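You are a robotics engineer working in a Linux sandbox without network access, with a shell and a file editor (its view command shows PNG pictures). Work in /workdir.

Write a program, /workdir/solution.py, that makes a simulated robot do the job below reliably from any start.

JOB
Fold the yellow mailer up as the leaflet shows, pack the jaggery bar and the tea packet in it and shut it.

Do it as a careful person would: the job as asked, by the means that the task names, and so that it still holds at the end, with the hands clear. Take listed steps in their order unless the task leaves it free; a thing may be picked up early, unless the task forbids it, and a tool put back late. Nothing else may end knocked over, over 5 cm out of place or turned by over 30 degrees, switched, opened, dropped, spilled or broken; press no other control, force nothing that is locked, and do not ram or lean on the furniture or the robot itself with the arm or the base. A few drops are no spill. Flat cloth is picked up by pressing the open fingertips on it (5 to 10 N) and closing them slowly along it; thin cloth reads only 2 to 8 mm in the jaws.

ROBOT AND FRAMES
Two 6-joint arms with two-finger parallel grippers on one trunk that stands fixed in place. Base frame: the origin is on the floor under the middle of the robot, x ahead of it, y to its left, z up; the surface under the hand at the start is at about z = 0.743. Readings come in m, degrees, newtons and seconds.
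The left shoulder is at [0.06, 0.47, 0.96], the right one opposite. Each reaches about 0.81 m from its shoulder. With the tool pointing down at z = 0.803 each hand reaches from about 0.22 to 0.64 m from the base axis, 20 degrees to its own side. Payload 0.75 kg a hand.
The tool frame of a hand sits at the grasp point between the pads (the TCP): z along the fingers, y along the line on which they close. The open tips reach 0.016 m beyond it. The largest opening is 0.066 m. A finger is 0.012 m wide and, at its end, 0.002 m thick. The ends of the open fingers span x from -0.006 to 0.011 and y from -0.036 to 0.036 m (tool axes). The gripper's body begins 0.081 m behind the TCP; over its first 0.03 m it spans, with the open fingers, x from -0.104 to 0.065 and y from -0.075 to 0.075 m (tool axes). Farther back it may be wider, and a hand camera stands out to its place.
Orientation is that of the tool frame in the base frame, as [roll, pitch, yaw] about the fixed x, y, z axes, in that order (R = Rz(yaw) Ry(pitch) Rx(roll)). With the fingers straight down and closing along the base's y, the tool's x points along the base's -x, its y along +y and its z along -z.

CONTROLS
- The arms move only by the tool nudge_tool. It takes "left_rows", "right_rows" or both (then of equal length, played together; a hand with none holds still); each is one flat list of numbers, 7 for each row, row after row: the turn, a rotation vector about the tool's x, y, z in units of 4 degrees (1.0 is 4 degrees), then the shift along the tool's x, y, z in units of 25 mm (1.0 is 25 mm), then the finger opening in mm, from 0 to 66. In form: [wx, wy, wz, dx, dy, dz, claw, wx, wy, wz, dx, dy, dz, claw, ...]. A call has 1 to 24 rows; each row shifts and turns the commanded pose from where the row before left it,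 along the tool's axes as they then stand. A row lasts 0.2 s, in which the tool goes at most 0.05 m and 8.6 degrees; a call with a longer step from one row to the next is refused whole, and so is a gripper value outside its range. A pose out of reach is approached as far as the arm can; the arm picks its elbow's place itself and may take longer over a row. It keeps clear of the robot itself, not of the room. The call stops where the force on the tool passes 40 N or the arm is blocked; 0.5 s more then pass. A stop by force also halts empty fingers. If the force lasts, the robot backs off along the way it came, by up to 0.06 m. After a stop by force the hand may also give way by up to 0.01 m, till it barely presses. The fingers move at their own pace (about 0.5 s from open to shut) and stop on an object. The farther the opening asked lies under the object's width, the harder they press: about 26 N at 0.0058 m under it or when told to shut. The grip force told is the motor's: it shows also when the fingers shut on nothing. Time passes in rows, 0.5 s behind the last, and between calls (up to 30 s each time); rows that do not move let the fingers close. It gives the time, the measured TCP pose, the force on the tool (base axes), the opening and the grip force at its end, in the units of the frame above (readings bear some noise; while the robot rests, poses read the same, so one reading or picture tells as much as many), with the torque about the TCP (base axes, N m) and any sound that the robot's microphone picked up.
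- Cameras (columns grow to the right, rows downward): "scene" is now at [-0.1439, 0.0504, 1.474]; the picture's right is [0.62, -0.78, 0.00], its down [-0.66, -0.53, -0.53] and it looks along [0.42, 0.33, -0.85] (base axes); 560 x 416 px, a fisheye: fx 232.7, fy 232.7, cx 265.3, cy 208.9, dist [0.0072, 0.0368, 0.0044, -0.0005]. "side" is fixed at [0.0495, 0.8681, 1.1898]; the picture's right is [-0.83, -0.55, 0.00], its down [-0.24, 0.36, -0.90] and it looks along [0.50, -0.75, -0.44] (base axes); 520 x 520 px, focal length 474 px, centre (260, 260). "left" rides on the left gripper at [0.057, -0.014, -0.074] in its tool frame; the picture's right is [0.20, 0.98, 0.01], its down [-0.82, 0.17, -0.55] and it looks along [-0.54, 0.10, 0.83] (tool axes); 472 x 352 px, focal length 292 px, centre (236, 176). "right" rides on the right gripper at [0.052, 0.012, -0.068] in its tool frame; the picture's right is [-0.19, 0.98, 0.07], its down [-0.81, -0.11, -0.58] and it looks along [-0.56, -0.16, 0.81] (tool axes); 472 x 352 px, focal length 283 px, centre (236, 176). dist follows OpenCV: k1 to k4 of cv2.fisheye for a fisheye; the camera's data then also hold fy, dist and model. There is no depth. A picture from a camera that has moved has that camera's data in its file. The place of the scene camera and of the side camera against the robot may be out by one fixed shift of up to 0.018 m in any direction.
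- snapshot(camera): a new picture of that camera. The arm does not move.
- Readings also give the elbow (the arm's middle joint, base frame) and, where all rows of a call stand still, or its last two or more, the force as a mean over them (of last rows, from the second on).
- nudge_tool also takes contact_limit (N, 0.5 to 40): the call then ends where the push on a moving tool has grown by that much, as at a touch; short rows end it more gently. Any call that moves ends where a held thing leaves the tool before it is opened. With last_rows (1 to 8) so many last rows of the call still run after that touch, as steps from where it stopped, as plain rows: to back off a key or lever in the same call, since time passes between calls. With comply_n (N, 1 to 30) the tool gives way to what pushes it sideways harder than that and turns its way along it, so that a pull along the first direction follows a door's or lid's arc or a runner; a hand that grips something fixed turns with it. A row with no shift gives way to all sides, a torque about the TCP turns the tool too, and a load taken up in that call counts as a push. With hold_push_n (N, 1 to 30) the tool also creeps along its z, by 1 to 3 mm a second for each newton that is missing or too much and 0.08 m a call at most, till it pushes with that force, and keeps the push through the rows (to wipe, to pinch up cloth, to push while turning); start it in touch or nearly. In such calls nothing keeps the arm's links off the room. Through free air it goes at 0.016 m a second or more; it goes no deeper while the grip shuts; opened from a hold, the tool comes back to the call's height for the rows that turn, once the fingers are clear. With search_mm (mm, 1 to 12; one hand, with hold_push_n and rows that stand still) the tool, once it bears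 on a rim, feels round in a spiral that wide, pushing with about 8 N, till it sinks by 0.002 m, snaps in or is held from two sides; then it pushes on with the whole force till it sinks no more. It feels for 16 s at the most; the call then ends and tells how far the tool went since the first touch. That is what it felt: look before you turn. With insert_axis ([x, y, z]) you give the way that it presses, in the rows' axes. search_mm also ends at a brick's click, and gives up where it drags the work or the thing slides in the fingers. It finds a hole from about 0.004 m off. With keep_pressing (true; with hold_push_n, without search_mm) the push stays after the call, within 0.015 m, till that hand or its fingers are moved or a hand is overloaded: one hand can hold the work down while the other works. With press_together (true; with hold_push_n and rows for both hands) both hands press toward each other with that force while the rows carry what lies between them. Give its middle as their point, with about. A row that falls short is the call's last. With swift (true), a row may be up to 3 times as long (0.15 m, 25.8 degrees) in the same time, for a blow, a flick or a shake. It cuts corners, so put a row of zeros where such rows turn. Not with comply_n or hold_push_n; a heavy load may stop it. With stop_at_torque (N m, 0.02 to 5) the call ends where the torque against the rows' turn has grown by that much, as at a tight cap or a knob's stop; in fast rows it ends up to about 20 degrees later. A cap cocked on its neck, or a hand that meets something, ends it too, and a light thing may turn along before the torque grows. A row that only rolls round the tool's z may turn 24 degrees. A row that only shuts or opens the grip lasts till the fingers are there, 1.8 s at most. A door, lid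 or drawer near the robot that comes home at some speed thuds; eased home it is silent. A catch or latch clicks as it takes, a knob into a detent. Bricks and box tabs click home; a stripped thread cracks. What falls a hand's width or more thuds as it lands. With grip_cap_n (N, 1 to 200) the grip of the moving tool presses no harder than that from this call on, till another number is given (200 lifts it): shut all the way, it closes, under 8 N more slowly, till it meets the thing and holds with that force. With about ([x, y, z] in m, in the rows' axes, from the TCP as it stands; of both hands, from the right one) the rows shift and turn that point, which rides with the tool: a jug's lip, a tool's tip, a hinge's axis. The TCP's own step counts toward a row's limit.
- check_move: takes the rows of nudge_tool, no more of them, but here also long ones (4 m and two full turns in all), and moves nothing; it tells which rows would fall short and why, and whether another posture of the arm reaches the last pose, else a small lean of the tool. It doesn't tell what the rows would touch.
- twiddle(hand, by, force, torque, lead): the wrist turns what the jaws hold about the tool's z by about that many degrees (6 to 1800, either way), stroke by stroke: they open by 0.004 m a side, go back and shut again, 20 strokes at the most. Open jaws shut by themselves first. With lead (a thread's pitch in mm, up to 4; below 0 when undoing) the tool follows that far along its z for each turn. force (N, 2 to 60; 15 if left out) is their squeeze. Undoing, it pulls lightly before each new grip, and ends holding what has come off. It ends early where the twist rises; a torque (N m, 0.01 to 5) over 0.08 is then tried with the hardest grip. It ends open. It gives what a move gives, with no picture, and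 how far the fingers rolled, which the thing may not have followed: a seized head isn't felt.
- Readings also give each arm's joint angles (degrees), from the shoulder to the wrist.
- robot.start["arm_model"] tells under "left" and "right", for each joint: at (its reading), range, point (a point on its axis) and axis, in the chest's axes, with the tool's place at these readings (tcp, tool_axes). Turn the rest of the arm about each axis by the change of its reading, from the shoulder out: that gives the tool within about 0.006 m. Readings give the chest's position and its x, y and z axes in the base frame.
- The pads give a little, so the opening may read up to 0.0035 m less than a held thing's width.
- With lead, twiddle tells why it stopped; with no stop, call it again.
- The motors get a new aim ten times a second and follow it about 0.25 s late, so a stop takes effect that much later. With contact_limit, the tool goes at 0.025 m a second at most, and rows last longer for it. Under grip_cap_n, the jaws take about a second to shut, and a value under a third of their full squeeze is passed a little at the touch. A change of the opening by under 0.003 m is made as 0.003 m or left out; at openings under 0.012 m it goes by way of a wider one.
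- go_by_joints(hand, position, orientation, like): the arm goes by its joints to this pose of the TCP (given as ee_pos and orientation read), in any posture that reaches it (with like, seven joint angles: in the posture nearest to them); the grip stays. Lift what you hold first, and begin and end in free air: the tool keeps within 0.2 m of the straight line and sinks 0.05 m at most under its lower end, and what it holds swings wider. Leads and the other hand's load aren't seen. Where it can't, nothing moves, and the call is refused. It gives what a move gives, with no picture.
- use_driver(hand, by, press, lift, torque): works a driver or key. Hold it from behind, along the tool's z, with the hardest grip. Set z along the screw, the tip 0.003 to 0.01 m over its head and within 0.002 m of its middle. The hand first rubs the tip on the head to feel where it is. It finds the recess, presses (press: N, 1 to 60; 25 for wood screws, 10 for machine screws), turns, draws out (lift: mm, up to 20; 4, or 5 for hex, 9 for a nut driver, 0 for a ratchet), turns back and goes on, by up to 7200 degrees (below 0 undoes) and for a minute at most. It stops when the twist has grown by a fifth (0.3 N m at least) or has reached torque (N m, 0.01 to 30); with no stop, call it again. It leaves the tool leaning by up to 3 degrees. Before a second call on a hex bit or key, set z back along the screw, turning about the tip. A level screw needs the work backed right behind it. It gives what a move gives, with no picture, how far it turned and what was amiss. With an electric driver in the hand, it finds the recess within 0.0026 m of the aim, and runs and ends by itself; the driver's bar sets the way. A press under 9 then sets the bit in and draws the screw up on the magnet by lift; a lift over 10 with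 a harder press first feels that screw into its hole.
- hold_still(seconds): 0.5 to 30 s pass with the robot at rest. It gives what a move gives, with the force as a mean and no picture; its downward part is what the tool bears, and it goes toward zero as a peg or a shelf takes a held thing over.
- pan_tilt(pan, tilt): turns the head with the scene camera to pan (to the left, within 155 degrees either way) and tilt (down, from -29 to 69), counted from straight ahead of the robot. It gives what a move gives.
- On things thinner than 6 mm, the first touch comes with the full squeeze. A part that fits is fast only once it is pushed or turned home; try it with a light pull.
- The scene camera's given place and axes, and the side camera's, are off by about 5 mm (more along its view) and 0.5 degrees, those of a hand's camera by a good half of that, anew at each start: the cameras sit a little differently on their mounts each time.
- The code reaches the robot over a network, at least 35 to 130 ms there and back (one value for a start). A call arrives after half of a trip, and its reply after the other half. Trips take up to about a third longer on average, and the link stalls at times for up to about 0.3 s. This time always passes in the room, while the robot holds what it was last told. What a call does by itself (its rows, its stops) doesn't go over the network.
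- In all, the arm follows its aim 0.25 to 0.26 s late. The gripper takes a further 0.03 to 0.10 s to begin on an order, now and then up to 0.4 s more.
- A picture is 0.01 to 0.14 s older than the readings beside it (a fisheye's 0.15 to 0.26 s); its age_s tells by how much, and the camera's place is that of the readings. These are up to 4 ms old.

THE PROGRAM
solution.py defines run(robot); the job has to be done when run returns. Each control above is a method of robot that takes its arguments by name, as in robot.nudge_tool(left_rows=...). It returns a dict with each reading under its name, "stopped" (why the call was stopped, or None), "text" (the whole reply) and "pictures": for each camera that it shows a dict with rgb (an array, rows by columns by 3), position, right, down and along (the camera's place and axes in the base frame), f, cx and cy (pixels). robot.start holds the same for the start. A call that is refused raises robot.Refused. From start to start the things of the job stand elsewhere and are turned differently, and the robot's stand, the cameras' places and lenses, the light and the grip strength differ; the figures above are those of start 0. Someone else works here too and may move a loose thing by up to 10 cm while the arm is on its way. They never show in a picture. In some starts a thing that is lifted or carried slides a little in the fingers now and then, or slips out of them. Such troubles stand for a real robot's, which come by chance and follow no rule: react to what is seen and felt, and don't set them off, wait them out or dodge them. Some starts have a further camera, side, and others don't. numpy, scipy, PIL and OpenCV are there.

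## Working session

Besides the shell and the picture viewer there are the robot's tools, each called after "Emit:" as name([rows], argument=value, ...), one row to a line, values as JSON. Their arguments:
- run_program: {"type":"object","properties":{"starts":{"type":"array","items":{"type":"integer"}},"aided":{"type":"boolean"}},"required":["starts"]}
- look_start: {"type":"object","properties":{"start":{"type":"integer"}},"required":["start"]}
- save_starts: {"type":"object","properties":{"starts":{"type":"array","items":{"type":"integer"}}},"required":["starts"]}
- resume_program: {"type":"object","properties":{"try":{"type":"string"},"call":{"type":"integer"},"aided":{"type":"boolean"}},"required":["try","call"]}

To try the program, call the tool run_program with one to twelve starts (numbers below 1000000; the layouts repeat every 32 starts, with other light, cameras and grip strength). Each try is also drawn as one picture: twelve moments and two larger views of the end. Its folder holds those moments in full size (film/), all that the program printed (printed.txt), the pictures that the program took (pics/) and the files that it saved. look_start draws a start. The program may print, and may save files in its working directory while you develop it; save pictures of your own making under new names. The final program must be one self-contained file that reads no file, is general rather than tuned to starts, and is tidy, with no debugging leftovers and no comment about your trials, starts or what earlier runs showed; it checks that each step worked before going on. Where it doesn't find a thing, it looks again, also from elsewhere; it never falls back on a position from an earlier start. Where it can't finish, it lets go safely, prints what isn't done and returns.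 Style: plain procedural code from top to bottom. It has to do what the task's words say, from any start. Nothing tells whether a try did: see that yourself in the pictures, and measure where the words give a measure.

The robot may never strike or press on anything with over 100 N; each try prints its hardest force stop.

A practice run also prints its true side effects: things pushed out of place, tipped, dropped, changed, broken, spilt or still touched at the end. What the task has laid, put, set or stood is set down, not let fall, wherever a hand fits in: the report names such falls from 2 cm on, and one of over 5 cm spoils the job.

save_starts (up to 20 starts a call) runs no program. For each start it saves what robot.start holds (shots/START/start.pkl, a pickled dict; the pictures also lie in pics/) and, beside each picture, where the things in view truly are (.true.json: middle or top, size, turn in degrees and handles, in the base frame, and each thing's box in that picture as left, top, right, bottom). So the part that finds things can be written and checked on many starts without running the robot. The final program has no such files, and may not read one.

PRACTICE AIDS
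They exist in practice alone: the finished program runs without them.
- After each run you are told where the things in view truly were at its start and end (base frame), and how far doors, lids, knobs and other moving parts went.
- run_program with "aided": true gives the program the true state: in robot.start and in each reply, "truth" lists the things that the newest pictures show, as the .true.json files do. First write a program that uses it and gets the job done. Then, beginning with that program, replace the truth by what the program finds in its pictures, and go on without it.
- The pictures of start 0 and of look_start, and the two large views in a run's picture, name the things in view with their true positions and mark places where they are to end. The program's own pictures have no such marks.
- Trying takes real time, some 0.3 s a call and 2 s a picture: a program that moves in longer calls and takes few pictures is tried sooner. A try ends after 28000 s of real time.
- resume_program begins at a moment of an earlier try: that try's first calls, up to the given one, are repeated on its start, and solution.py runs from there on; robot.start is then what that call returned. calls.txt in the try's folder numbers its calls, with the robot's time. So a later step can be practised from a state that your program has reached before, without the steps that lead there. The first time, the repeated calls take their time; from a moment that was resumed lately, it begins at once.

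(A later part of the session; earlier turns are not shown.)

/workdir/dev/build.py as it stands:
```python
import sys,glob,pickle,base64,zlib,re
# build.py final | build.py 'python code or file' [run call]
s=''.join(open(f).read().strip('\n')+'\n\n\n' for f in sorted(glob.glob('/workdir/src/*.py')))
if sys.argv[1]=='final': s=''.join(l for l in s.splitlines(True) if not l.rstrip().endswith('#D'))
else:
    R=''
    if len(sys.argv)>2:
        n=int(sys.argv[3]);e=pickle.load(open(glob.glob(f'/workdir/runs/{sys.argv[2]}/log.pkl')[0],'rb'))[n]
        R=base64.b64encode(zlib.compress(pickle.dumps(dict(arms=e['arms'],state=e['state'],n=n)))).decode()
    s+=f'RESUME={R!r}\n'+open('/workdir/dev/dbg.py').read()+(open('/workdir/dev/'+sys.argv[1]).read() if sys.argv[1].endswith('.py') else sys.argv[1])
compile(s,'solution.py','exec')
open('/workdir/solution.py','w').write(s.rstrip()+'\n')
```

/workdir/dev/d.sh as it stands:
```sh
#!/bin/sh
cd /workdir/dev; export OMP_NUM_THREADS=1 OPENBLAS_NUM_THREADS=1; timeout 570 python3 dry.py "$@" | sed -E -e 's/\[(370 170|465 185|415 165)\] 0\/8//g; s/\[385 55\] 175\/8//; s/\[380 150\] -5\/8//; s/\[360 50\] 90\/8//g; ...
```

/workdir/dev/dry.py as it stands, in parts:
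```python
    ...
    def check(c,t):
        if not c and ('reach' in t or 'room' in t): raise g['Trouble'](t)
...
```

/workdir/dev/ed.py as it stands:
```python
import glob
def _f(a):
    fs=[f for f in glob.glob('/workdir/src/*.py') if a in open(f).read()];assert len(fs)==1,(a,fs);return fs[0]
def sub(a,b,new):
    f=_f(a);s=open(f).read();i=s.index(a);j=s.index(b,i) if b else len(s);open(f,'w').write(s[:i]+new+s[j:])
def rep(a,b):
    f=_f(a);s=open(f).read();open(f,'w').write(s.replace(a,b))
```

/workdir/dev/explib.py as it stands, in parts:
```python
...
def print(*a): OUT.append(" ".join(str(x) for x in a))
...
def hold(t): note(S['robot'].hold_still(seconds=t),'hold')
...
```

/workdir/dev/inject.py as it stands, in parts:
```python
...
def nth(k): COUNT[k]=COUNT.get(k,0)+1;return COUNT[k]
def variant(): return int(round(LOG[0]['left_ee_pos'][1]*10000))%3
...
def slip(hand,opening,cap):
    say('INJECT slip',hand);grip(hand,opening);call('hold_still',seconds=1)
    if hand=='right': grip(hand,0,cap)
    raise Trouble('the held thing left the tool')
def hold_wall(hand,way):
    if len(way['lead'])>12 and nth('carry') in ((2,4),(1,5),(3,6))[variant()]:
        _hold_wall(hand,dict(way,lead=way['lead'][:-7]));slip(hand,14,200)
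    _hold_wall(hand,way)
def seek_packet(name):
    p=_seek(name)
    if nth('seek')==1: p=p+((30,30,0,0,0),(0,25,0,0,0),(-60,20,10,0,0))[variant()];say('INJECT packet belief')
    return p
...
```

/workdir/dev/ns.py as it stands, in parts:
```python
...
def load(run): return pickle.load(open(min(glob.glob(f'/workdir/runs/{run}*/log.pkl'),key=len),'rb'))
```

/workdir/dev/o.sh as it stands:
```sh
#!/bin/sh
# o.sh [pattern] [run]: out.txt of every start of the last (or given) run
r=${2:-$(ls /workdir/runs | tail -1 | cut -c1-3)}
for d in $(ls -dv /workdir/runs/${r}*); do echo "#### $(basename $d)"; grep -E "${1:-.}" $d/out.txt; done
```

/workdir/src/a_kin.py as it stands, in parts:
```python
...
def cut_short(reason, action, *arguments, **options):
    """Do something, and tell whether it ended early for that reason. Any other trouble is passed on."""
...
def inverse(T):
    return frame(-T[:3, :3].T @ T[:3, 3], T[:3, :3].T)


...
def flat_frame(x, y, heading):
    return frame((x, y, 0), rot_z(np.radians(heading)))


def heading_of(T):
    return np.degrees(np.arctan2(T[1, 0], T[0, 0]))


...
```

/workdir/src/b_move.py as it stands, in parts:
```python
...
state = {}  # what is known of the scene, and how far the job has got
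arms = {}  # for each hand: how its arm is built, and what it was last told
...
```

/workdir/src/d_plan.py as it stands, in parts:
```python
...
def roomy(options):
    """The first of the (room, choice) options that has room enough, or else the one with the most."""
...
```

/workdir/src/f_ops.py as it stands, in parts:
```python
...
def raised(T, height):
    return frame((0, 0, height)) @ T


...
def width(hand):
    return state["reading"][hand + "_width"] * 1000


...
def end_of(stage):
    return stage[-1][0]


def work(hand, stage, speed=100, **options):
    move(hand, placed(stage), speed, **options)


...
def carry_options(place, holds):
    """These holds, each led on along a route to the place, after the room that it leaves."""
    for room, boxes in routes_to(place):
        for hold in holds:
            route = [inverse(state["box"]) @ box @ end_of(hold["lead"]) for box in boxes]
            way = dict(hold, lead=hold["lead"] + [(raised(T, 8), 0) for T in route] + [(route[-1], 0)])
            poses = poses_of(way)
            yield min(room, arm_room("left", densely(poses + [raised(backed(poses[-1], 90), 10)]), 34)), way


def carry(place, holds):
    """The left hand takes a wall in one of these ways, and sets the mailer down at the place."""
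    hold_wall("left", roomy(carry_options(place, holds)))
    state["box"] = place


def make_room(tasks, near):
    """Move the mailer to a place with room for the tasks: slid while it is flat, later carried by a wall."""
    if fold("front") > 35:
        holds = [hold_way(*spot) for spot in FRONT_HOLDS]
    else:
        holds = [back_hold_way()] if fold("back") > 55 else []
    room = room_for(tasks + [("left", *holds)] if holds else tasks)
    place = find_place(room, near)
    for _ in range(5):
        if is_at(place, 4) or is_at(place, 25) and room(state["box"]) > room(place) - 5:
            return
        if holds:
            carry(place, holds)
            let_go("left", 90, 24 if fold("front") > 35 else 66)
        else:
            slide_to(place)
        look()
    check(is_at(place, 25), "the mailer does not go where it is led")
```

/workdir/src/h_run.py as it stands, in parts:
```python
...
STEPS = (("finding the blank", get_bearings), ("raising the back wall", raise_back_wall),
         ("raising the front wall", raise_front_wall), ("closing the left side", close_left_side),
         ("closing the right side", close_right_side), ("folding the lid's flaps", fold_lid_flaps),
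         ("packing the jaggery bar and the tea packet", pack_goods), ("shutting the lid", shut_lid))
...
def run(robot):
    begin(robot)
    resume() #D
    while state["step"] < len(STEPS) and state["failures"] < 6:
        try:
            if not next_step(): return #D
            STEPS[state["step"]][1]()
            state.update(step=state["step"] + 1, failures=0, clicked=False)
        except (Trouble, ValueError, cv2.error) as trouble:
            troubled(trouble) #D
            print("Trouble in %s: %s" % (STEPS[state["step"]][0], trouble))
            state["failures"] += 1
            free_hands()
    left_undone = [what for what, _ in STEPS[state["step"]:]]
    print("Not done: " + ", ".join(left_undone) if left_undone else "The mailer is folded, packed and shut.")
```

Emit:
run_program(starts=[10,24,7,254], aided=true)

```text
start 10: the program ran to its end; ended at 721 s after 384 calls; force stops 0; side effects: none; picture: runs/071_start10/film.png
truly, at the start (base frame, m): yellow mailer middle [0.293, 0.203, 0.732], turned -103.0 degrees; jaggery bar middle [0.335, -0.203, 0.744], turned -10.0 degrees; yellow mailer inside top [0.297, 0.202, 0.733], turned -103.0 degrees; tea packet middle [0.353, -0.107, 0.745], turned 38.0 degrees; parcel tray middle [0.344, -0.155, 0.736], turned -11.0 degrees; yellow mailer right inner wall middle [0.248, 0.011, 0.732], turned to 0.0 degrees (shut 90.0, open 0.0); yellow mailer right back ear middle [0.355, 0.069, 0.732], turned to 0.0 degrees (shut 90.0, open 0.0); yellow mailer right wall top middle [0.256, 0.045, 0.732], turned to 0.0 degrees (shut 90.0, open 0.0); yellow mailer right lid wing middle [0.446, 0.058, 0.732], turned to 0.0 degrees (shut 90.0, open 0.0); yellow mailer right outer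 wall middle [0.265, 0.08, 0.732], turned to -0.0 degrees (shut 90.0, open 0.0); yellow mailer back wall middle [0.382, 0.182, 0.732], turned to -0.0 degrees (shut 90.0, open 0.0); yellow mailer front wall middle [0.204, 0.223, 0.732], turned to 0.0 degrees (shut 90.0, open 0.0); yellow mailer right front ear middle [0.179, 0.11, 0.732], turned to -0.0 degrees (shut 90.0, open 0.0); yellow mailer left outer wall middle [0.322, 0.326, 0.732], turned to -0.0 degrees (shut 90.0, open 0.0); yellow mailer left back ear middle [0.407, 0.296, 0.732], turned to 0.0 degrees (shut 90.0, open 0.0); yellow mailer lid middle [0.47, 0.162, 0.732], turned to -0.0 degrees (shut 90.0, open 0.0)
truly, at the end (base frame, m): yellow mailer middle [0.397, 0.176, 0.791], turned 2.0 degrees; jaggery bar middle [0.335, -0.203, 0.744], turned -10.0 degrees; yellow mailer inside top [0.397, 0.177, 0.787], turned 2.0 degrees; tea packet middle [0.353, -0.108, 0.745], turned 38.0 degrees; yellow mailer tuck flap middle [0.389, 0.384, 0.733], turned to -0.1 degrees (shut 90.0, open 0.0); yellow mailer left lid wing middle [0.286, 0.295, 0.732], turned to -0.7 degrees (shut 90.0, open 0.0); yellow mailer lid middle [0.392, 0.298, 0.732], turned to 0.6 degrees (shut 90.0, open 0.0); yellow mailer left wall top middle [0.305, 0.238, 0.791], turned to 79.8 degrees (shut 90.0, open 0.0); yellow mailer front wall middle [0.396, 0.208, 0.85], turned to 90.1 degrees (shut 90.0, open 0.0); yellow mailer left front ear middle [0.306, 0.204, 0.823], turned to 89.5 degrees (shut 90.0, open 0.0); yellow mailer left inner wall middle [0.31, 0.207, 0.791], turned to 99.5 degrees (shut 90.0, open 0.0); yellow mailer left outer wall middle [0.303, 0.205, 0.791], turned to 89.7 degrees (shut 90.0, open 0.0); yellow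 mailer right lid wing middle [0.499, 0.303, 0.732], turned to -0.1 degrees (shut 90.0, open 0.0); yellow mailer right wall top middle [0.485, 0.245, 0.791], turned to 80.5 degrees (shut 90.0, open 0.0); yellow mailer left back ear middle [0.306, 0.204, 0.758], turned to 89.5 degrees (shut 90.0, open 0.0); yellow mailer right front ear middle [0.486, 0.211, 0.823], turned to 89.5 degrees (shut 90.0, open 0.0)
truly, parts that move: yellow mailer right inner wall turns from 90 (shut) to 0 (open) degrees: 0 at the start, 0 to 110.3 on the way, 98.8 at the end; yellow mailer right back ear turns from 90 (shut) to 0 (open) degrees: 0 at the start, -45.9 to 172 on the way, 89.5 at the end; yellow mailer right wall top turns from 90 (shut) to 0 (open) degrees: 0 at the start, -0.4 to 97.9 on the way, 80.5 at the end; yellow mailer right lid wing turns from 90 (shut) to 0 (open) degrees: 0 at the start, -0.1 to 0 on the way, -0.1 at the end; yellow mailer right outer wall turns from 90 (shut) to 0 (open) degrees: -0 at the start, -0 to 90.4 on the way, 89.6 at the end; yellow mailer back wall turns from 90 (shut) to 0 (open) degrees: -0 at the start, -0 to 152.5 on the way, 89.8 at the end; yellow mailer front wall turns from 90 (shut) to 0 (open) degrees: 0 at the start, 0 to 103.3 on the way, 90.1 at the end; yellow mailer right front ear turns from 90 (shut) to 0 (open) degrees: -0 at the start, -0 to 172 on the way, 89.5 at the end
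Trouble in raising the front wall: the held thing left the tool
Trouble in raising the front wall: the mailer has been moved
Trouble in folding the lid's flaps: the held thing left the tool
Trouble in folding the lid's flaps: the mailer is not seen
Trouble in folding the lid's flaps: the mailer is not seen
Trouble in folding the lid's flaps: the mailer is not seen
Trouble in folding the lid's flaps: the mailer is not seen

start 24: the program ran to its end; ended at 1114 s after 592 calls; force stops 0; side effects: none; picture: runs/071_start24/film.png
truly, at the start (base frame, m): yellow mailer middle [0.45, 0.142, 0.733], turned -43.0 degrees; jaggery bar middle [0.411, -0.257, 0.745], turned -90.0 degrees; yellow mailer inside top [0.452, 0.145, 0.735], turned -43.0 degrees; tea packet middle [0.466, -0.179, 0.746], turned 101.0 degrees; yellow mailer front wall middle [0.388, 0.075, 0.733], turned to 0.0 degrees (shut 90.0, open 0.0); yellow mailer left front ear middle [0.303, 0.155, 0.733], turned to -0.0 degrees (shut 90.0, open 0.0); yellow mailer left outer wall middle [0.357, 0.228, 0.733], turned to -0.0 degrees (shut 90.0, open 0.0); yellow mailer left wall top middle [0.331, 0.252, 0.733], turned to -0.0 degrees (shut 90.0, open 0.0); yellow mailer back wall middle [0.512, 0.21, 0.733], turned to -0.0 degrees (shut 90.0, open 0.0); yellow mailer left back ear middle [0.426, 0.287, 0.733], turned to 0.0 degrees (shut 90.0, open 0.0); yellow mailer right front ear middle [0.474, -0.003, 0.733], turned to -0.0 degrees (shut 90.0, open 0.0); yellow mailer right outer wall middle [0.542, 0.057, 0.733], turned to -0.0 degrees (shut 90.0, open 0.0); yellow mailer left inner wall middle [0.305, 0.276, 0.733], turned to 0.0 degrees (shut 90.0, open 0.0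); parcel tray middle [0.439, -0.218, 0.738], turned 144.0 degrees; yellow mailer right back ear middle [0.596, 0.13, 0.733], turned to 0.0 degrees (shut 90.0, open 0.0); yellow mailer right wall top middle [0.569, 0.032, 0.733], turned to 0.0 degrees (shut 90.0, open 0.0)
truly, at the end (base frame, m): yellow mailer middle [0.361, 0.056, 0.733], turned 0.0 degrees; jaggery bar middle [0.358, 0.074, 0.744], turned 0.0 degrees; yellow mailer inside top [0.361, 0.06, 0.735], turned 0.0 degrees; tea packet middle [0.366, 0.078, 0.764], turned -178.0 degrees; parcel tray middle [0.435, -0.221, 0.738], turned 144.0 degrees; napkin middle [0.631, -0.378, 0.755], its own corners [[0.633, -0.36, 0.732], [0.613, -0.477, 0.74], [0.648, -0.496, 0.732], [0.715, -0.268, 0.732]], 30% lying open; yellow mailer back wall middle [0.361, 0.114, 0.766], turned to 91.0 degrees (shut 90.0, open 0.0); yellow mailer left back ear middle [0.271, 0.088, 0.764], turned to 89.5 degrees (shut 90.0, open 0.0); yellow mailer right back ear middle [0.451, 0.088, 0.764], turned to 89.5 degrees (shut 90.0, open 0.0); yellow mailer lid middle [0.361, 0.056, 0.796], turned to 91.3 degrees (shut 90.0, open 0.0); yellow mailer left wall top middle [0.271, 0.056, 0.799], turned to 79.7 degrees (shut 90.0, open 0.0)
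truly, parts that move: yellow mailer front wall turns from 90 (shut) to 0 (open) degrees: 0 at the start, 0 to 103.1 on the way, 89.4 at the end; yellow mailer left front ear turns from 90 (shut) to 0 (open) degrees: -0 at the start, -0 to 172 on the way, 89.5 at the end; yellow mailer left outer wall turns from 90 (shut) to 0 (open) degrees: -0 at the start, -0.2 to 90.4 on the way, 89.7 at the end; yellow mailer left wall top turns from 90 (shut) to 0 (open) degrees: -0 at the start, -0.1 to 97.8 on the way, 79.7 at the end; yellow mailer back wall turns from 90 (shut) to 0 (open) degrees: -0 at the start, -0 to 152.2 on the way, 91 at the end; yellow mailer left back ear turns from 90 (shut) to 0 (open) degrees: 0 at the start, -39.8 to 172 on the way, 89.5 at the end; yellow mailer right front ear turns from 90 (shut) to 0 (open) degrees: -0 at the start, -0 to 172 on the way, 89.5 at the end; yellow mailer right outer wall turns from 90 (shut) to 0 (open) degrees: -0 at the start, -0.7 to 90.4 on the way, 89.7 at the end
Trouble in raising the back wall: a pose is out of the left arm's reach
Trouble in closing the left side: the held thing left the tool
Trouble in closing the right side: the held thing left the tool
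Trouble in packing the jaggery bar and the tea packet: the jaggery bar has been moved
Trouble in packing the jaggery bar and the tea packet: the held thing left the tool
Trouble in packing the jaggery bar and the tea packet: the held thing left the tool
The mailer is folded, packed and shut.

start 7: the program ran to its end; ended at 1019 s after 542 calls; force stops 0; side effects: parcel tea was dropped, not set down; tea packet was let fall 6 cm into its place; picture: runs/071_start7/film.png
truly, at the start (base frame, m): yellow mailer middle [0.369, 0.219, 0.741], turned -48.0 degrees; jaggery bar middle [0.318, -0.203, 0.753], turned 165.0 degrees; yellow mailer inside top [0.372, 0.221, 0.743], turned -48.0 degrees; tea packet middle [0.296, -0.278, 0.754], turned -11.0 degrees; parcel tray middle [0.31, -0.227, 0.746], turned -12.0 degrees; yellow mailer front wall middle [0.302, 0.158, 0.741], turned to 0.0 degrees (shut 90.0, open 0.0); yellow mailer right front ear middle [0.38, 0.072, 0.741], turned to -0.0 degrees (shut 90.0, open 0.0); yellow mailer left front ear middle [0.225, 0.245, 0.741], turned to -0.0 degrees (shut 90.0, open 0.0); yellow mailer right inner wall middle [0.501, 0.072, 0.741], turned to 0.0 degrees (shut 90.0, open 0.0); yellow mailer right wall top middle [0.478, 0.098, 0.741], turned to 0.0 degrees (shut 90.0, open 0.0); yellow mailer right outer wall middle [0.454, 0.125, 0.741], turned to -0.0 degrees (shut 90.0, open 0.0); yellow mailer left outer wall middle [0.285, 0.312, 0.741], turned to -0.0 degrees (shut 90.0, open 0.0); yellow mailer left wall top middle [0.261, 0.339, 0.741], turned to 0.0 degrees (shut 90.0, open 0.0); yellow mailer back wall middle [0.437, 0.28, 0.741], turned to -0.0 degrees (shut 90.0, open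 0.0); yellow mailer left inner wall middle [0.237, 0.365, 0.741], turned to 0.0 degrees (shut 90.0, open 0.0); yellow mailer right back ear middle [0.514, 0.193, 0.741], turned to 0.0 degrees (shut 90.0, open 0.0)
truly, at the end (base frame, m): yellow mailer middle [0.359, 0.056, 0.741], turned 0.0 degrees; jaggery bar middle [0.36, 0.074, 0.752], turned -180.0 degrees; yellow mailer inside top [0.359, 0.06, 0.743], turned 0.0 degrees; tea packet middle [0.355, 0.032, 0.764], turned 0.0 degrees; napkin middle [0.506, -0.411, 0.763], its own corners [[0.509, -0.392, 0.74], [0.484, -0.509, 0.748], [0.518, -0.529, 0.74], [0.595, -0.304, 0.74]], 30% lying open; parcel tray middle [0.31, -0.227, 0.746], turned -12.0 degrees; yellow mailer back wall middle [0.359, 0.114, 0.774], turned to 91.0 degrees (shut 90.0, open 0.0); yellow mailer left back ear middle [0.269, 0.088, 0.772], turned to 89.5 degrees (shut 90.0, open 0.0); yellow mailer right back ear middle [0.449, 0.088, 0.772], turned to 89.5 degrees (shut 90.0, open 0.0); yellow mailer lid middle [0.359, 0.056, 0.804], turned to 91.3 degrees (shut 90.0, open 0.0); yellow mailer left wall top middle [0.269, 0.056, 0.807], turned to 79.9 degrees (shut 90.0, open 0.0)
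truly, parts that move: yellow mailer front wall turns from 90 (shut) to 0 (open) degrees: 0 at the start, 0 to 102.4 on the way, 89.3 at the end; yellow mailer right front ear turns from 90 (shut) to 0 (open) degrees: -0 at the start, -0 to 172 on the way, 89.5 at the end; yellow mailer left front ear turns from 90 (shut) to 0 (open) degrees: -0 at the start, -0 to 172 on the way, 89.5 at the end; yellow mailer right inner wall turns from 90 (shut) to 0 (open) degrees: 0 at the start, 0 to 110 on the way, 98.4 at the end; yellow mailer right wall top turns from 90 (shut) to 0 (open) degrees: 0 at the start, -0.5 to 98.1 on the way, 80.9 at the end; yellow mailer right outer wall turns from 90 (shut) to 0 (open) degrees: -0 at the start, -0 to 90.4 on the way, 89.6 at the end; yellow mailer left outer wall turns from 90 (shut) to 0 (open) degrees: -0 at the start, -0.2 to 90.4 on the way, 89.7 at the end; yellow mailer left wall top turns from 90 (shut) to 0 (open) degrees: 0 at the start, -0.1 to 96 on the way, 79.9 at the end
Trouble in raising the back wall: the mailer has been moved
Trouble in closing the right side: the held thing left the tool
Trouble in packing the jaggery bar and the tea packet: the held thing left the tool
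Trouble in packing the jaggery bar and the tea packet: the jaggery bar has been moved
Trouble in packing the jaggery bar and the tea packet: the held thing left the tool
Trouble in packing the jaggery bar and the tea packet: the held thing left the tool
The mailer is folded, packed and shut.

start 254: the program ran to its end; ended at 690 s after 369 calls; force stops 0; side effects: none; picture: runs/071_start254/film.png
truly, at the start (base frame, m): yellow mailer middle [0.314, 0.167, 0.743], turned -109.0 degrees; jaggery bar middle [0.4, -0.121, 0.756], turned 24.0 degrees; yellow mailer inside top [0.318, 0.166, 0.745], turned -109.0 degrees; tea packet middle [0.431, -0.224, 0.756], turned 4.0 degrees; yellow mailer back wall middle [0.401, 0.138, 0.743], turned to -0.0 degrees (shut 90.0, open 0.0); yellow mailer left outer wall middle [0.355, 0.287, 0.743], turned to -0.0 degrees (shut 90.0, open 0.0); yellow mailer left back ear middle [0.437, 0.249, 0.743], turned to 0.0 degrees (shut 90.0, open 0.0); yellow mailer left wall top middle [0.366, 0.321, 0.743], turned to 0.0 degrees (shut 90.0, open 0.0); yellow mailer front wall middle [0.228, 0.197, 0.743], turned to 0.0 degrees (shut 90.0, open 0.0); yellow mailer left front ear middle [0.266, 0.307, 0.743], turned to -0.0 degrees (shut 90.0, open 0.0); yellow mailer left inner wall middle [0.378, 0.354, 0.743], turned to 0.0 degrees (shut 90.0, open 0.0); yellow mailer lid middle [0.486, 0.109, 0.743], turned to -0.0 degrees (shut 90.0, open 0.0); yellow mailer left lid wing middle [0.521, 0.209, 0.743], turned to 0.0 degrees (shut 90.0, open 0.0); yellow mailer right back ear middle [0.362, 0.028, 0.743], turned to 0.0 degrees (shut 90.0, open 0.0); yellow mailer right outer wall middle [0.274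, 0.048, 0.743], turned to -0.0 degrees (shut 90.0, open 0.0); yellow mailer right front ear middle [0.192, 0.086, 0.743], turned to -0.0 degrees (shut 90.0, open 0.0)
truly, at the end (base frame, m): yellow mailer middle [0.392, 0.174, 0.802], turned 1.0 degrees; jaggery bar middle [0.4, -0.121, 0.756], turned 24.0 degrees; yellow mailer inside top [0.392, 0.175, 0.798], turned 1.0 degrees; tea packet middle [0.431, -0.224, 0.756], turned 4.0 degrees; yellow mailer tuck flap middle [0.388, 0.383, 0.745], turned to 0.5 degrees (shut 90.0, open 0.0); yellow mailer left lid wing middle [0.284, 0.295, 0.744], turned to -0.8 degrees (shut 90.0, open 0.0); yellow mailer lid middle [0.39, 0.296, 0.744], turned to 0.6 degrees (shut 90.0, open 0.0); yellow mailer left wall top middle [0.3, 0.238, 0.803], turned to 79.4 degrees (shut 90.0, open 0.0); yellow mailer front wall middle [0.391, 0.206, 0.861], turned to 90.2 degrees (shut 90.0, open 0.0); yellow mailer left front ear middle [0.301, 0.203, 0.835], turned to 89.5 degrees (shut 90.0, open 0.0); yellow mailer left inner wall middle [0.305, 0.207, 0.803], turned to 99.9 degrees (shut 90.0, open 0.0); yellow mailer left outer wall middle [0.298, 0.205, 0.803], turned to 89.7 degrees (shut 90.0, open 0.0); yellow mailer right lid wing middle [0.496, 0.298, 0.744], turned to -0.1 degrees (shut 90.0, open 0.0); yellow mailer right wall top middle [0.481, 0.241, 0.803], turned to 81.0 degrees (shut 90.0, open 0.0); yellow mailer left back ear middle [0.301, 0.204, 0.77], turned to 89.5 degrees (shut 90.0, open 0.0); yellow mailer right front ear middle [0.481, 0.206, 0.835], turned to 89.5 degrees (shut 90.0, open 0.0)
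truly, parts that move: yellow mailer back wall turns from 90 (shut) to 0 (open) degrees: -0 at the start, -0 to 152.5 on the way, 89.5 at the end; yellow mailer left outer wall turns from 90 (shut) to 0 (open) degrees: -0 at the start, -0.3 to 90.4 on the way, 89.7 at the end; yellow mailer left back ear turns from 90 (shut) to 0 (open) degrees: 0 at the start, -41 to 172 on the way, 89.5 at the end; yellow mailer left wall top turns from 90 (shut) to 0 (open) degrees: 0 at the start, 0 to 97.8 on the way, 79.4 at the end; yellow mailer front wall turns from 90 (shut) to 0 (open) degrees: 0 at the start, 0 to 102.4 on the way, 90.2 at the end; yellow mailer left front ear turns from 90 (shut) to 0 (open) degrees: -0 at the start, -0 to 172 on the way, 89.5 at the end; yellow mailer left inner wall turns from 90 (shut) to 0 (open) degrees: 0 at the start, -0.1 to 111.1 on the way, 99.9 at the end; yellow mailer lid turns from 90 (shut) to 0 (open) degrees: -0 at the start, -0.6 to 8.1 on the way, 0.6 at the end
Trouble in raising the front wall: the held thing left the tool
Trouble in raising the front wall: the mailer has been moved
Trouble in folding the lid's flaps: the held thing left the tool
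Trouble in folding the lid's flaps: the mailer is not seen
Trouble in folding the lid's flaps: the mailer is not seen
Trouble in folding the lid's flaps: the mailer is not seen
Trouble in folding the lid's flaps: the mailer is not seen
```

```bash
cd /workdir; dev/o.sh 'INJECT|!!|^end|place|tight' 071 | cut -c1-170 | head -70
```

```text
#### 071_start7
place [370 170] 0 room 8
INJECT box belief 2
!! 106 the mailer has been moved raise_back_wall:1634 pry:2137 pry:1262 approach:2153 approach:1122
place [370 170] 0 room 8
place [465 185] 0 room 8
place [415 165] 0 room 8
place [385 55] 175 room 8
INJECT slip left
!! 287 the held thing left the tool close_right_side:1822 make_room:1346 carry:1330 hold_wall:2144 slip:2141
place [385 55] 175 room 8
place [380 150] -5 room 8
place [360 50] 90 room 8
INJECT slip left
!! 414 the held thing left the tool pack_goods:1948 turn_for_packing:1942 make_room:1346 carry:1330 hold_wall:2144 slip:2141
place [360 50] 90 room 8
INJECT packet belief
!! 437 the jaggery bar has been moved pack_goods:1954 pack:1911
place [360 50] 90 room 8
INJECT slip right
!! 457 the held thing left the tool pack_goods:1954 pack:1918 approach:2152 slip:2141
place [360 50] 90 room 8
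INJECT slip right
!! 503 the held thing left the tool pack_goods:1954 pack:1918 approach:2156 slip:2141
place [360 50] 90 room 8
place [360 50] 90 room 8
end 8 t 1018
#### 071_start10
place [385 185] 21 room 8
place [465 185] 0 room 8
INJECT slip left
!! 176 the held thing left the tool raise_front_wall:1678 make_room:1346 carry:1330 hold_wall:2144 slip:2141 Lbe=-15
place [465 185] 0 room 8
INJECT box belief 1
!! 194 the mailer has been moved raise_front_wall:1680 pry:2137 pry:1262 approach:2153 approach:1122
place [465 185] 0 room 8
place [415 195] 0 room 8
place [420. 55.] 184 room 5
place [380 150] -5 room 8
INJECT slip left
!! 371 the held thing left the tool fold_lid_flaps:1833 make_room:1346 carry:1330 hold_wall:2144 slip:2141
!! 376 the mailer is not seen fold_lid_flaps:1832 survey:1592 look:955
!! 378 the mailer is not seen fold_lid_flaps:1832 survey:1592 look:955
!! 380 the mailer is not seen fold_lid_flaps:1832 survey:1592 look:955
!! 382 the mailer is not seen fold_lid_flaps:1832 survey:1592 look:955
!! 384 the mailer is not seen fold_lid_flaps:1832 survey:1592 look:955
end 5 t 720
#### 071_start24
place [370 170] 7 room 8
INJECT box belief 0
!! 107 a pose is out of the left arm's reach raise_back_wall:1634 pry:2137 pry:1262 approach:2153 approach:1120 travel:551
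place [370 170] 7 room 8
place [465 185] 0 room 8
place [430 165] 0 room 8
INJECT slip left
!! 228 the held thing left the tool close_left_side:1807 carry:1330 hold_wall:2144 slip:2141 F=57
place [430 165] 0 room 8
place [385 55] 175 room 8
INJECT slip left
!! 304 the held thing left the tool close_right_side:1822 make_room:1346 carry:1330 hold_wall:2144 slip:2141
place [385 55] 175 room 8
place [380 150] -5 room 8
place [360 50] 90 room 8
INJECT packet belief
!! 443 the jaggery bar has been moved pack_goods:1954 pack:1911
place [360 50] 90 room 8
INJECT slip right
!! 463 the held thing left the tool pack_goods:1954 pack:1918 approach:2152 slip:2141
place [360 50] 90 room 8
INJECT slip right
```

```bash
cd /workdir/dev; python3 - <<'EOF'
import pickle
for d,a,b in (('071_start10',364,374),('071_start254',349,359),('071_start7',408,417),('071_start24',298,307)):
    L=pickle.load(open(f'/workdir/runs/{d}/log.pkl','rb'));print(d)
    for i in range(a,b+1):
        e=L[i];t={x['name']:x for x in e.get('truth',[])};m=t.get('yellow mailer')
        if e['tag']!='snapshot': print(i,e['tag'][:5],e['left_ee_pos'],e['left_width'],m and (m['centre'],m['yaw'],m.get('tilt')),e.get('heard',''))
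EOF
```

```text
071_start10
365 nudge [0.4707, 0.0976, 0.8358] 0.0338 ([0.413, 0.062, 0.732], 95.0, 0) 
366 nudge [0.4708, 0.0989, 0.7842] 0.0338 ([0.413, 0.062, 0.732], 95.0, 0) 
367 nudge [0.472, 0.097, 0.7824] 0.0019 ([0.413, 0.061, 0.732], 95.0, 0) 
368 nudge [0.4383, 0.0591, 0.7865] 0.0019 ([0.393, 0.105, 0.736], 15.0, 1) 
369 nudge [0.4259, 0.0544, 0.7857] 0.0019 ([0.394, 0.109, 0.735], 0.0, 1) 
370 nudge [0.4255, 0.0542, 0.7856] 0.0139 ([0.394, 0.109, 0.732], 0.0, 0) 
371 hold_ [0.4255, 0.0542, 0.7856] 0.0139 ([0.394, 0.109, 0.732], 0.0, 0) 
372 nudge [0.4245, 0.054, 0.787] 0.0358 ([0.394, 0.109, 0.732], 0.0, 0) 
373 nudge [0.4236, 0.0535, 0.8772] 0.0358 ([0.394, 0.109, 0.732], 0.0, 0) 
374 hold_ [0.4235, 0.0536, 0.8775] 0.0358 ([0.394, 0.109, 0.732], 0.0, 0) 
071_start254
350 nudge [0.4551, 0.0925, 0.8502] 0.0336 ([0.396, 0.057, 0.743], 93.0, 0) 
351 nudge [0.455, 0.0917, 0.7958] 0.0336 ([0.396, 0.057, 0.743], 93.0, 0) 
352 nudge [0.4552, 0.0915, 0.7952] 0.0019 ([0.394, 0.057, 0.743], 93.0, 0) 
353 nudge [0.429, 0.0566, 0.8003] 0.0019 ([0.386, 0.101, 0.748], 13.0, 1) 
354 nudge [0.4153, 0.0525, 0.7995] 0.0019 ([0.385, 0.104, 0.747], -1.0, 1) 
355 nudge [0.4145, 0.054, 0.7997] 0.0139 ([0.385, 0.104, 0.743], -1.0, 0) 
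356 hold_ [0.4145, 0.054, 0.7997] 0.0139 ([0.385, 0.104, 0.743], -1.0, 0) 
357 nudge [0.4149, 0.0539, 0.8] 0.0359 ([0.385, 0.104, 0.743], -1.0, 0) 
358 nudge [0.4175, 0.054, 0.8925] 0.0359 ([0.385, 0.104, 0.743], -1.0, 0) 
359 hold_ [0.4176, 0.0542, 0.8933] 0.0359 ([0.385, 0.104, 0.743], -1.0, 0) 
071_start7
409 nudge [0.3298, 0.1317, 0.848] 0.034 ([0.388, 0.151, 0.741], -91.0, 0) 
410 nudge [0.3282, 0.1304, 0.7951] 0.034 ([0.388, 0.151, 0.741], -91.0, 0) 
411 nudge [0.3286, 0.1315, 0.7946] 0.002 ([0.386, 0.152, 0.742], -92.0, 0) 
412 nudge [0.3512, 0.046, 0.8025] 0.002 ([0.372, 0.101, 0.749], -46.0, 1) 
413 nudge [0.3518, 0.0454, 0.8028] 0.014 ([0.372, 0.1, 0.741], -46.0, 0) 
414 hold_ [0.3518, 0.0454, 0.8028] 0.014 ([0.372, 0.1, 0.741], -46.0, 0) 
415 nudge [0.3522, 0.0453, 0.8023] 0.036 ([0.372, 0.1, 0.741], -46.0, 0) 
416 nudge [0.3538, 0.0473, 0.8886] 0.036 ([0.372, 0.1, 0.741], -46.0, 0) 
417 hold_ [0.3538, 0.0473, 0.8889] 0.036 ([0.372, 0.1, 0.741], -46.0, 0) 
071_start24
298 nudge [0.375, 0.1435, 0.8397] 0.0335 ([0.433, 0.169, 0.733], -89.0, 0) 
299 nudge [0.377, 0.1434, 0.7864] 0.0335 ([0.433, 0.169, 0.733], -89.0, 0) 
300 nudge [0.3758, 0.1423, 0.786] 0.0018 ([0.434, 0.168, 0.733], -89.0, 0) 
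301 nudge [0.4323, 0.0595, 0.7938] 0.0018 ([0.412, 0.119, 0.739], -7.0, 2) 
302 nudge [0.4363, 0.0591, 0.7934] 0.0018 ([0.412, 0.117, 0.739], -2.0, 2) 
303 nudge [0.4364, 0.0589, 0.7935] 0.0138 ([0.411, 0.117, 0.733], -2.0, 0) 
304 hold_ [0.4364, 0.0589, 0.7935] 0.0138 ([0.411, 0.117, 0.733], -2.0, 0) 
305 nudge [0.4358, 0.0585, 0.7931] 0.0357 ([0.411, 0.117, 0.733], -2.0, 0) 
306 nudge [0.4361, 0.0607, 0.8813] 0.0357 ([0.411, 0.117, 0.733], -2.0, 0) 
307 hold_ [0.4365, 0.0608, 0.884] 0.0357 ([0.411, 0.117, 0.733], -2.0, 0) 
```

```bash
cd /workdir/dev; python3 - <<'EOF'
from ed import *
rep('''            way = dict(hold, lead=hold["lead"] + [(raised(T, 8), 0) for T in route] + [(route[-1], 0)])''',
'''            way = dict(hold, carry=[(raised(T, 8), 0) for T in route] + [(route[-1], 0)])''')
sub('''    hold_wall("left", roomy(carry_options(place, holds)))''','def make_room(','''    way = roomy(carry_options(place, holds))
    hold_wall("left", way)
    try:
        work("left", way["carry"])
    finally:
        box = arms["left"]["goal"] @ inverse(end_of(way["lead"]))
        state["box"] = flat_frame(*box[:2, 3], heading_of(box))
    check(width("left") > 1, "the mailer slipped out")


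''')
rep('''            STEPS[state["step"]][1]()
''','''            if state["step"] and state["failures"]:
                cut_short("not seen", look)
            STEPS[state["step"]][1]()
''')
import pickle,glob,numpy as np
for f in sorted(glob.glob('/workdir/runs/06[0-8]*/log.pkl')):
    L=pickle.load(open(f,'rb'));last={}
    for i,e in enumerate(L):
        if not e or 'left_ee_pos' not in e: continue
        for t in e.get('truth',[]):
            n=t['name']
            if n.startswith('yellow mailer ') or 'centre' not in t: continue
            c=np.array(t['centre'])
            if n in last and np.linalg.norm(c-last[n][1])>.008 and (n!='yellow mailer' or i-last[n][0]==1) and min(np.linalg.norm(c-e[h+'_ee_pos']) for h in('left','right'))>(.23 if n=='yellow mailer' else .05) and (n=='yellow mailer' or c[1]<0.02): print(f[14:-8],i,n,last[n],c)
            last[n]=(i,c)
EOF
```

```text
060_start0 82 jaggery bar (81, array([ 0.554, -0.058,  0.756])) [ 0.556 -0.068  0.756]
060_start0 82 tea packet (81, array([ 0.473, -0.063,  0.757])) [ 0.477 -0.084  0.757]
060_start0 82 parcel tray (81, array([ 0.512, -0.058,  0.749])) [ 0.514 -0.074  0.749]
060_start10 83 jaggery bar (82, array([ 0.335, -0.203,  0.744])) [ 0.342 -0.208  0.744]
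060_start10 83 tea packet (82, array([ 0.353, -0.107,  0.745])) [ 0.369 -0.114  0.745]
060_start10 83 parcel tray (78, array([ 0.344, -0.155,  0.736])) [ 0.356 -0.161  0.736]
060_start10 84 jaggery bar (83, array([ 0.342, -0.208,  0.744])) [ 0.36  -0.217  0.744]
060_start10 84 tea packet (83, array([ 0.369, -0.114,  0.745])) [ 0.41  -0.134  0.745]
060_start10 87 parcel tray (83, array([ 0.356, -0.161,  0.736])) [ 0.386 -0.176  0.736]
060_start28 81 jaggery bar (80, array([ 0.563, -0.158,  0.76 ])) [ 0.569 -0.17   0.76 ]
060_start28 81 tea packet (80, array([ 0.504, -0.089,  0.762])) [ 0.514 -0.099  0.762]
060_start28 86 parcel tray (72, array([ 0.534, -0.123,  0.753])) [ 0.542 -0.135  0.753]
061_start10 173 jaggery bar (171, array([ 0.264, -0.12 ,  0.744])) [ 0.254 -0.124  0.744]
061_start10 173 tea packet (171, array([ 0.339, -0.07 ,  0.744])) [ 0.33  -0.076  0.744]
061_start10 248 parcel tray (157, array([ 0.302, -0.095,  0.736])) [ 0.256 -0.119  0.736]
```

```bash
cd /workdir/dev; python3 - <<'EOF'
s=open('inject.py').read()
a=s.index('def hold_wall');b=s.index('def seek_packet')
s=s[:a]+'''_work=work
def work(hand,stage,*a,**k):
    if len(stage)==14 and sys._getframe(1).f_code.co_name=='carry' and nth('carry') in ((2,6),(1,5),(3,5))[variant()]:
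        _work(hand,stage[:-7]);slip(hand,14,200)
    if sys._getframe(1).f_code.co_name=='roll_side' and nth('roll')==(1,3,1)[variant()]: slip('right',14,200)
    _work(hand,stage,*a,**k)
'''+s[b:]
open('inject.py','w').write(s)
EOF
cd ..; dev/d.sh 0 10 2>/dev/null | cut -c1-200; python3 dev/build.py inject.py
```

```text
0: |1 [335 180] 0/8 |2 [455 255] -2/6 |3 [355 180] -7/8 |4 [375 120] 175/5 |5 |6 [360 80] 104/8 grasp 17 6 grasp 10 6 |7 [360 80] 104/8 lid 90 None t696 cpu49
10: |1 [445 125] 35/8 tight 8 |2 [480 170] 7/8 |3 [475 165] 0/8 |4 [400 110] 175/4 |5 [395 135] -5/8 |6 [375 80] 92/5 grasp 16 6 grasp 10 6 |7 [375 80] 92/5 lid 90 None t697 cpu33
 pack:1918 plat 12; pack:1919 plat 12
```

Emit:
run_program(starts=[10,254,24], aided=true)

```text
start 10: the program ran to its end; ended at 1136 s after 590 calls; force stops 0; side effects: parcel tea was dropped, not set down; tea packet was let fall 6 cm into its place; picture: runs/072_start10/film.png
truly, at the start (base frame, m): yellow mailer middle [0.293, 0.203, 0.732], turned -103.0 degrees; jaggery bar middle [0.335, -0.203, 0.744], turned -10.0 degrees; yellow mailer inside top [0.297, 0.202, 0.733], turned -103.0 degrees; tea packet middle [0.353, -0.107, 0.745], turned 38.0 degrees; parcel tray middle [0.344, -0.155, 0.736], turned -11.0 degrees; yellow mailer right inner wall middle [0.248, 0.011, 0.732], turned to 0.0 degrees (shut 90.0, open 0.0); yellow mailer right back ear middle [0.355, 0.069, 0.732], turned to 0.0 degrees (shut 90.0, open 0.0); yellow mailer right wall top middle [0.256, 0.045, 0.732], turned to 0.0 degrees (shut 90.0, open 0.0); yellow mailer right lid wing middle [0.446, 0.058, 0.732], turned to 0.0 degrees (shut 90.0, open 0.0); yellow mailer right outer wall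 middle [0.265, 0.08, 0.732], turned to -0.0 degrees (shut 90.0, open 0.0); yellow mailer back wall middle [0.382, 0.182, 0.732], turned to -0.0 degrees (shut 90.0, open 0.0); yellow mailer front wall middle [0.204, 0.223, 0.732], turned to 0.0 degrees (shut 90.0, open 0.0); yellow mailer right front ear middle [0.179, 0.11, 0.732], turned to -0.0 degrees (shut 90.0, open 0.0); yellow mailer left outer wall middle [0.322, 0.326, 0.732], turned to -0.0 degrees (shut 90.0, open 0.0); yellow mailer left back ear middle [0.407, 0.296, 0.732], turned to 0.0 degrees (shut 90.0, open 0.0); yellow mailer lid middle [0.47, 0.162, 0.732], turned to -0.0 degrees (shut 90.0, open 0.0)
truly, at the end (base frame, m): yellow mailer middle [0.353, 0.035, 0.732], turned 0.0 degrees; jaggery bar middle [0.361, 0.052, 0.743], turned -2.0 degrees; yellow mailer inside top [0.353, 0.039, 0.733], turned 0.0 degrees; tea packet middle [0.356, 0.01, 0.756], turned 178.0 degrees; napkin middle [0.612, -0.333, 0.753], its own corners [[0.612, -0.314, 0.731], [0.61, -0.433, 0.738], [0.648, -0.446, 0.731], [0.679, -0.21, 0.731]], 30% lying open; parcel tray middle [0.344, -0.155, 0.736], turned -11.0 degrees; yellow mailer back wall middle [0.353, 0.093, 0.764], turned to 91.2 degrees (shut 90.0, open 0.0); yellow mailer left back ear middle [0.263, 0.067, 0.762], turned to 89.5 degrees (shut 90.0, open 0.0)
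truly, parts that move: yellow mailer right inner wall turns from 90 (shut) to 0 (open) degrees: 0 at the start, 0 to 111 on the way, 98.9 at the end; yellow mailer right back ear turns from 90 (shut) to 0 (open) degrees: 0 at the start, -45.4 to 172 on the way, 89.5 at the end; yellow mailer right wall top turns from 90 (shut) to 0 (open) degrees: 0 at the start, -0.4 to 97.9 on the way, 80.3 at the end; yellow mailer right lid wing turns from 90 (shut) to 0 (open) degrees: 0 at the start, 0 to 172 on the way, 98.6 at the end; yellow mailer right outer wall turns from 90 (shut) to 0 (open) degrees: -0 at the start, -0 to 90.4 on the way, 89.7 at the end; yellow mailer back wall turns from 90 (shut) to 0 (open) degrees: -0 at the start, -0 to 152.3 on the way, 91.2 at the end; yellow mailer front wall turns from 90 (shut) to 0 (open) degrees: 0 at the start, 0 to 103.1 on the way, 89.2 at the end; yellow mailer right front ear turns from 90 (shut) to 0 (open) degrees: -0 at the start, -0 to 172 on the way, 89.5 at the end
Trouble in raising the front wall: the held thing left the tool
Trouble in raising the front wall: the mailer has been moved
Trouble in closing the right side: the held thing left the tool
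Trouble in folding the lid's flaps: the held thing left the tool
Trouble in packing the jaggery bar and the tea packet: the jaggery bar has been moved
Trouble in packing the jaggery bar and the tea packet: the held thing left the tool
Trouble in packing the jaggery bar and the tea packet: the held thing left the tool
The mailer is folded, packed and shut.

start 254: the program ran to its end; ended at 1074 s after 567 calls; force stops 0; side effects: parcel tea was dropped, not set down; tea packet was let fall 9 cm into its place; picture: runs/072_start254/film.png
truly, at the start (base frame, m): yellow mailer middle [0.314, 0.167, 0.743], turned -109.0 degrees; jaggery bar middle [0.4, -0.121, 0.756], turned 24.0 degrees; yellow mailer inside top [0.318, 0.166, 0.745], turned -109.0 degrees; tea packet middle [0.431, -0.224, 0.756], turned 4.0 degrees; yellow mailer back wall middle [0.401, 0.138, 0.743], turned to -0.0 degrees (shut 90.0, open 0.0); yellow mailer left outer wall middle [0.355, 0.287, 0.743], turned to -0.0 degrees (shut 90.0, open 0.0); yellow mailer left back ear middle [0.437, 0.249, 0.743], turned to 0.0 degrees (shut 90.0, open 0.0); yellow mailer left wall top middle [0.366, 0.321, 0.743], turned to 0.0 degrees (shut 90.0, open 0.0); yellow mailer front wall middle [0.228, 0.197, 0.743], turned to 0.0 degrees (shut 90.0, open 0.0); yellow mailer left front ear middle [0.266, 0.307, 0.743], turned to -0.0 degrees (shut 90.0, open 0.0); yellow mailer left inner wall middle [0.378, 0.354, 0.743], turned to 0.0 degrees (shut 90.0, open 0.0); yellow mailer lid middle [0.486, 0.109, 0.743], turned to -0.0 degrees (shut 90.0, open 0.0); yellow mailer left lid wing middle [0.521, 0.209, 0.743], turned to 0.0 degrees (shut 90.0, open 0.0); yellow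 mailer right back ear middle [0.362, 0.028, 0.743], turned to 0.0 degrees (shut 90.0, open 0.0); yellow mailer right outer wall middle [0.274, 0.048, 0.743], turned to -0.0 degrees (shut 90.0, open 0.0); yellow mailer right front ear middle [0.192, 0.086, 0.743], turned to -0.0 degrees (shut 90.0, open 0.0)
truly, at the end (base frame, m): yellow mailer middle [0.356, 0.052, 0.743], turned 1.0 degrees; jaggery bar middle [0.353, 0.069, 0.755], turned -178.0 degrees; yellow mailer inside top [0.356, 0.056, 0.745], turned 1.0 degrees; tea packet middle [0.354, 0.027, 0.766], turned -178.0 degrees; parcel tray middle [0.422, -0.19, 0.748], turned 20.0 degrees; napkin middle [0.622, -0.361, 0.765], its own corners [[0.621, -0.343, 0.742], [0.617, -0.462, 0.75], [0.655, -0.476, 0.742], [0.691, -0.24, 0.742]], 30% lying open; yellow mailer back wall middle [0.355, 0.111, 0.776], turned to 91.0 degrees (shut 90.0, open 0.0); yellow mailer left back ear middle [0.265, 0.083, 0.774], turned to 89.5 degrees (shut 90.0, open 0.0); yellow mailer right back ear middle [0.445, 0.085, 0.774], turned to 89.5 degrees (shut 90.0, open 0.0); yellow mailer lid middle [0.356, 0.053, 0.806], turned to 91.3 degrees (shut 90.0, open 0.0); yellow mailer left wall top middle [0.265, 0.051, 0.809], turned to 80.5 degrees (shut 90.0, open 0.0)
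truly, parts that move: yellow mailer back wall turns from 90 (shut) to 0 (open) degrees: -0 at the start, -0 to 152.4 on the way, 91 at the end; yellow mailer left outer wall turns from 90 (shut) to 0 (open) degrees: -0 at the start, -0.3 to 90.4 on the way, 89.6 at the end; yellow mailer left back ear turns from 90 (shut) to 0 (open) degrees: 0 at the start, -40.2 to 172 on the way, 89.5 at the end; yellow mailer left wall top turns from 90 (shut) to 0 (open) degrees: 0 at the start, -0.3 to 97.8 on the way, 80.5 at the end; yellow mailer front wall turns from 90 (shut) to 0 (open) degrees: 0 at the start, 0 to 102.9 on the way, 89.4 at the end; yellow mailer left front ear turns from 90 (shut) to 0 (open) degrees: -0 at the start, -0 to 172 on the way, 89.5 at the end; yellow mailer left inner wall turns from 90 (shut) to 0 (open) degrees: 0 at the start, -0.3 to 111.1 on the way, 98.8 at the end; yellow mailer lid turns from 90 (shut) to 0 (open) degrees: -0 at the start, -45 to 91.4 on the way, 91.3 at the end
Trouble in raising the front wall: the held thing left the tool
Trouble in raising the front wall: the mailer has been moved
Trouble in closing the right side: the held thing left the tool
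Trouble in closing the right side: the held thing left the tool
Trouble in packing the jaggery bar and the tea packet: the jaggery bar has been moved
Trouble in packing the jaggery bar and the tea packet: the held thing left the tool
Trouble in packing the jaggery bar and the tea packet: the held thing left the tool
The mailer is folded, packed and shut.

start 24: the program ran to its end; ended at 1213 s after 665 calls; force stops 0; side effects: none; picture: runs/072_start24/film.png
truly, at the start (base frame, m): yellow mailer middle [0.45, 0.142, 0.733], turned -43.0 degrees; jaggery bar middle [0.411, -0.257, 0.745], turned -90.0 degrees; yellow mailer inside top [0.452, 0.145, 0.735], turned -43.0 degrees; tea packet middle [0.466, -0.179, 0.746], turned 101.0 degrees; yellow mailer front wall middle [0.388, 0.075, 0.733], turned to 0.0 degrees (shut 90.0, open 0.0); yellow mailer left front ear middle [0.303, 0.155, 0.733], turned to -0.0 degrees (shut 90.0, open 0.0); yellow mailer left outer wall middle [0.357, 0.228, 0.733], turned to -0.0 degrees (shut 90.0, open 0.0); yellow mailer left wall top middle [0.331, 0.252, 0.733], turned to -0.0 degrees (shut 90.0, open 0.0); yellow mailer back wall middle [0.512, 0.21, 0.733], turned to -0.0 degrees (shut 90.0, open 0.0); yellow mailer left back ear middle [0.426, 0.287, 0.733], turned to 0.0 degrees (shut 90.0, open 0.0); yellow mailer right front ear middle [0.474, -0.003, 0.733], turned to -0.0 degrees (shut 90.0, open 0.0); yellow mailer right outer wall middle [0.542, 0.057, 0.733], turned to -0.0 degrees (shut 90.0, open 0.0); yellow mailer left inner wall middle [0.305, 0.276, 0.733], turned to 0.0 degrees (shut 90.0, open 0.0); parcel tray middle [0.439, -0.218, 0.738], turned 144.0 degrees;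 yellow mailer right back ear middle [0.596, 0.13, 0.733], turned to 0.0 degrees (shut 90.0, open 0.0); yellow mailer right wall top middle [0.569, 0.032, 0.733], turned to 0.0 degrees (shut 90.0, open 0.0)
truly, at the end (base frame, m): yellow mailer middle [0.362, 0.051, 0.733], turned 0.0 degrees; jaggery bar middle [0.36, 0.068, 0.744], turned 0.0 degrees; yellow mailer inside top [0.362, 0.055, 0.735], turned 0.0 degrees; tea packet middle [0.365, 0.07, 0.764], turned -179.0 degrees; parcel tray middle [0.436, -0.221, 0.738], turned 144.0 degrees; napkin middle [0.631, -0.378, 0.755], its own corners [[0.633, -0.36, 0.732], [0.613, -0.477, 0.74], [0.648, -0.496, 0.732], [0.715, -0.268, 0.732]], 30% lying open; yellow mailer back wall middle [0.362, 0.109, 0.766], turned to 91.1 degrees (shut 90.0, open 0.0); yellow mailer left back ear middle [0.272, 0.083, 0.764], turned to 89.5 degrees (shut 90.0, open 0.0); yellow mailer right back ear middle [0.452, 0.083, 0.764], turned to 89.5 degrees (shut 90.0, open 0.0); yellow mailer lid middle [0.362, 0.051, 0.796], turned to 91.2 degrees (shut 90.0, open 0.0)
truly, parts that move: yellow mailer front wall turns from 90 (shut) to 0 (open) degrees: 0 at the start, 0 to 103.1 on the way, 89.3 at the end; yellow mailer left front ear turns from 90 (shut) to 0 (open) degrees: -0 at the start, -0 to 172 on the way, 89.5 at the end; yellow mailer left outer wall turns from 90 (shut) to 0 (open) degrees: -0 at the start, -0.2 to 90.4 on the way, 89.7 at the end; yellow mailer left wall top turns from 90 (shut) to 0 (open) degrees: -0 at the start, -0.2 to 97.1 on the way, 79.4 at the end; yellow mailer back wall turns from 90 (shut) to 0 (open) degrees: -0 at the start, -0 to 152.2 on the way, 91.1 at the end; yellow mailer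 left back ear turns from 90 (shut) to 0 (open) degrees: 0 at the start, -39.7 to 172 on the way, 89.5 at the end; yellow mailer right front ear turns from 90 (shut) to 0 (open) degrees: -0 at the start, -0 to 172 on the way, 89.5 at the end; yellow mailer right outer wall turns from 90 (shut) to 0 (open) degrees: -0 at the start, -0 to 90.4 on the way, 89.7 at the end
Trouble in raising the back wall: a pose is out of the left arm's reach
Trouble in raising the front wall: the finger slid off the card's edge
Trouble in closing the left side: the held thing left the tool
Trouble in closing the left side: the held thing left the tool
Trouble in folding the lid's flaps: the held thing left the tool
Trouble in packing the jaggery bar and the tea packet: the jaggery bar has been moved
Trouble in packing the jaggery bar and the tea packet: the held thing left the tool
Trouble in packing the jaggery bar and the tea packet: the held thing left the tool
The mailer is folded, packed and shut.
```

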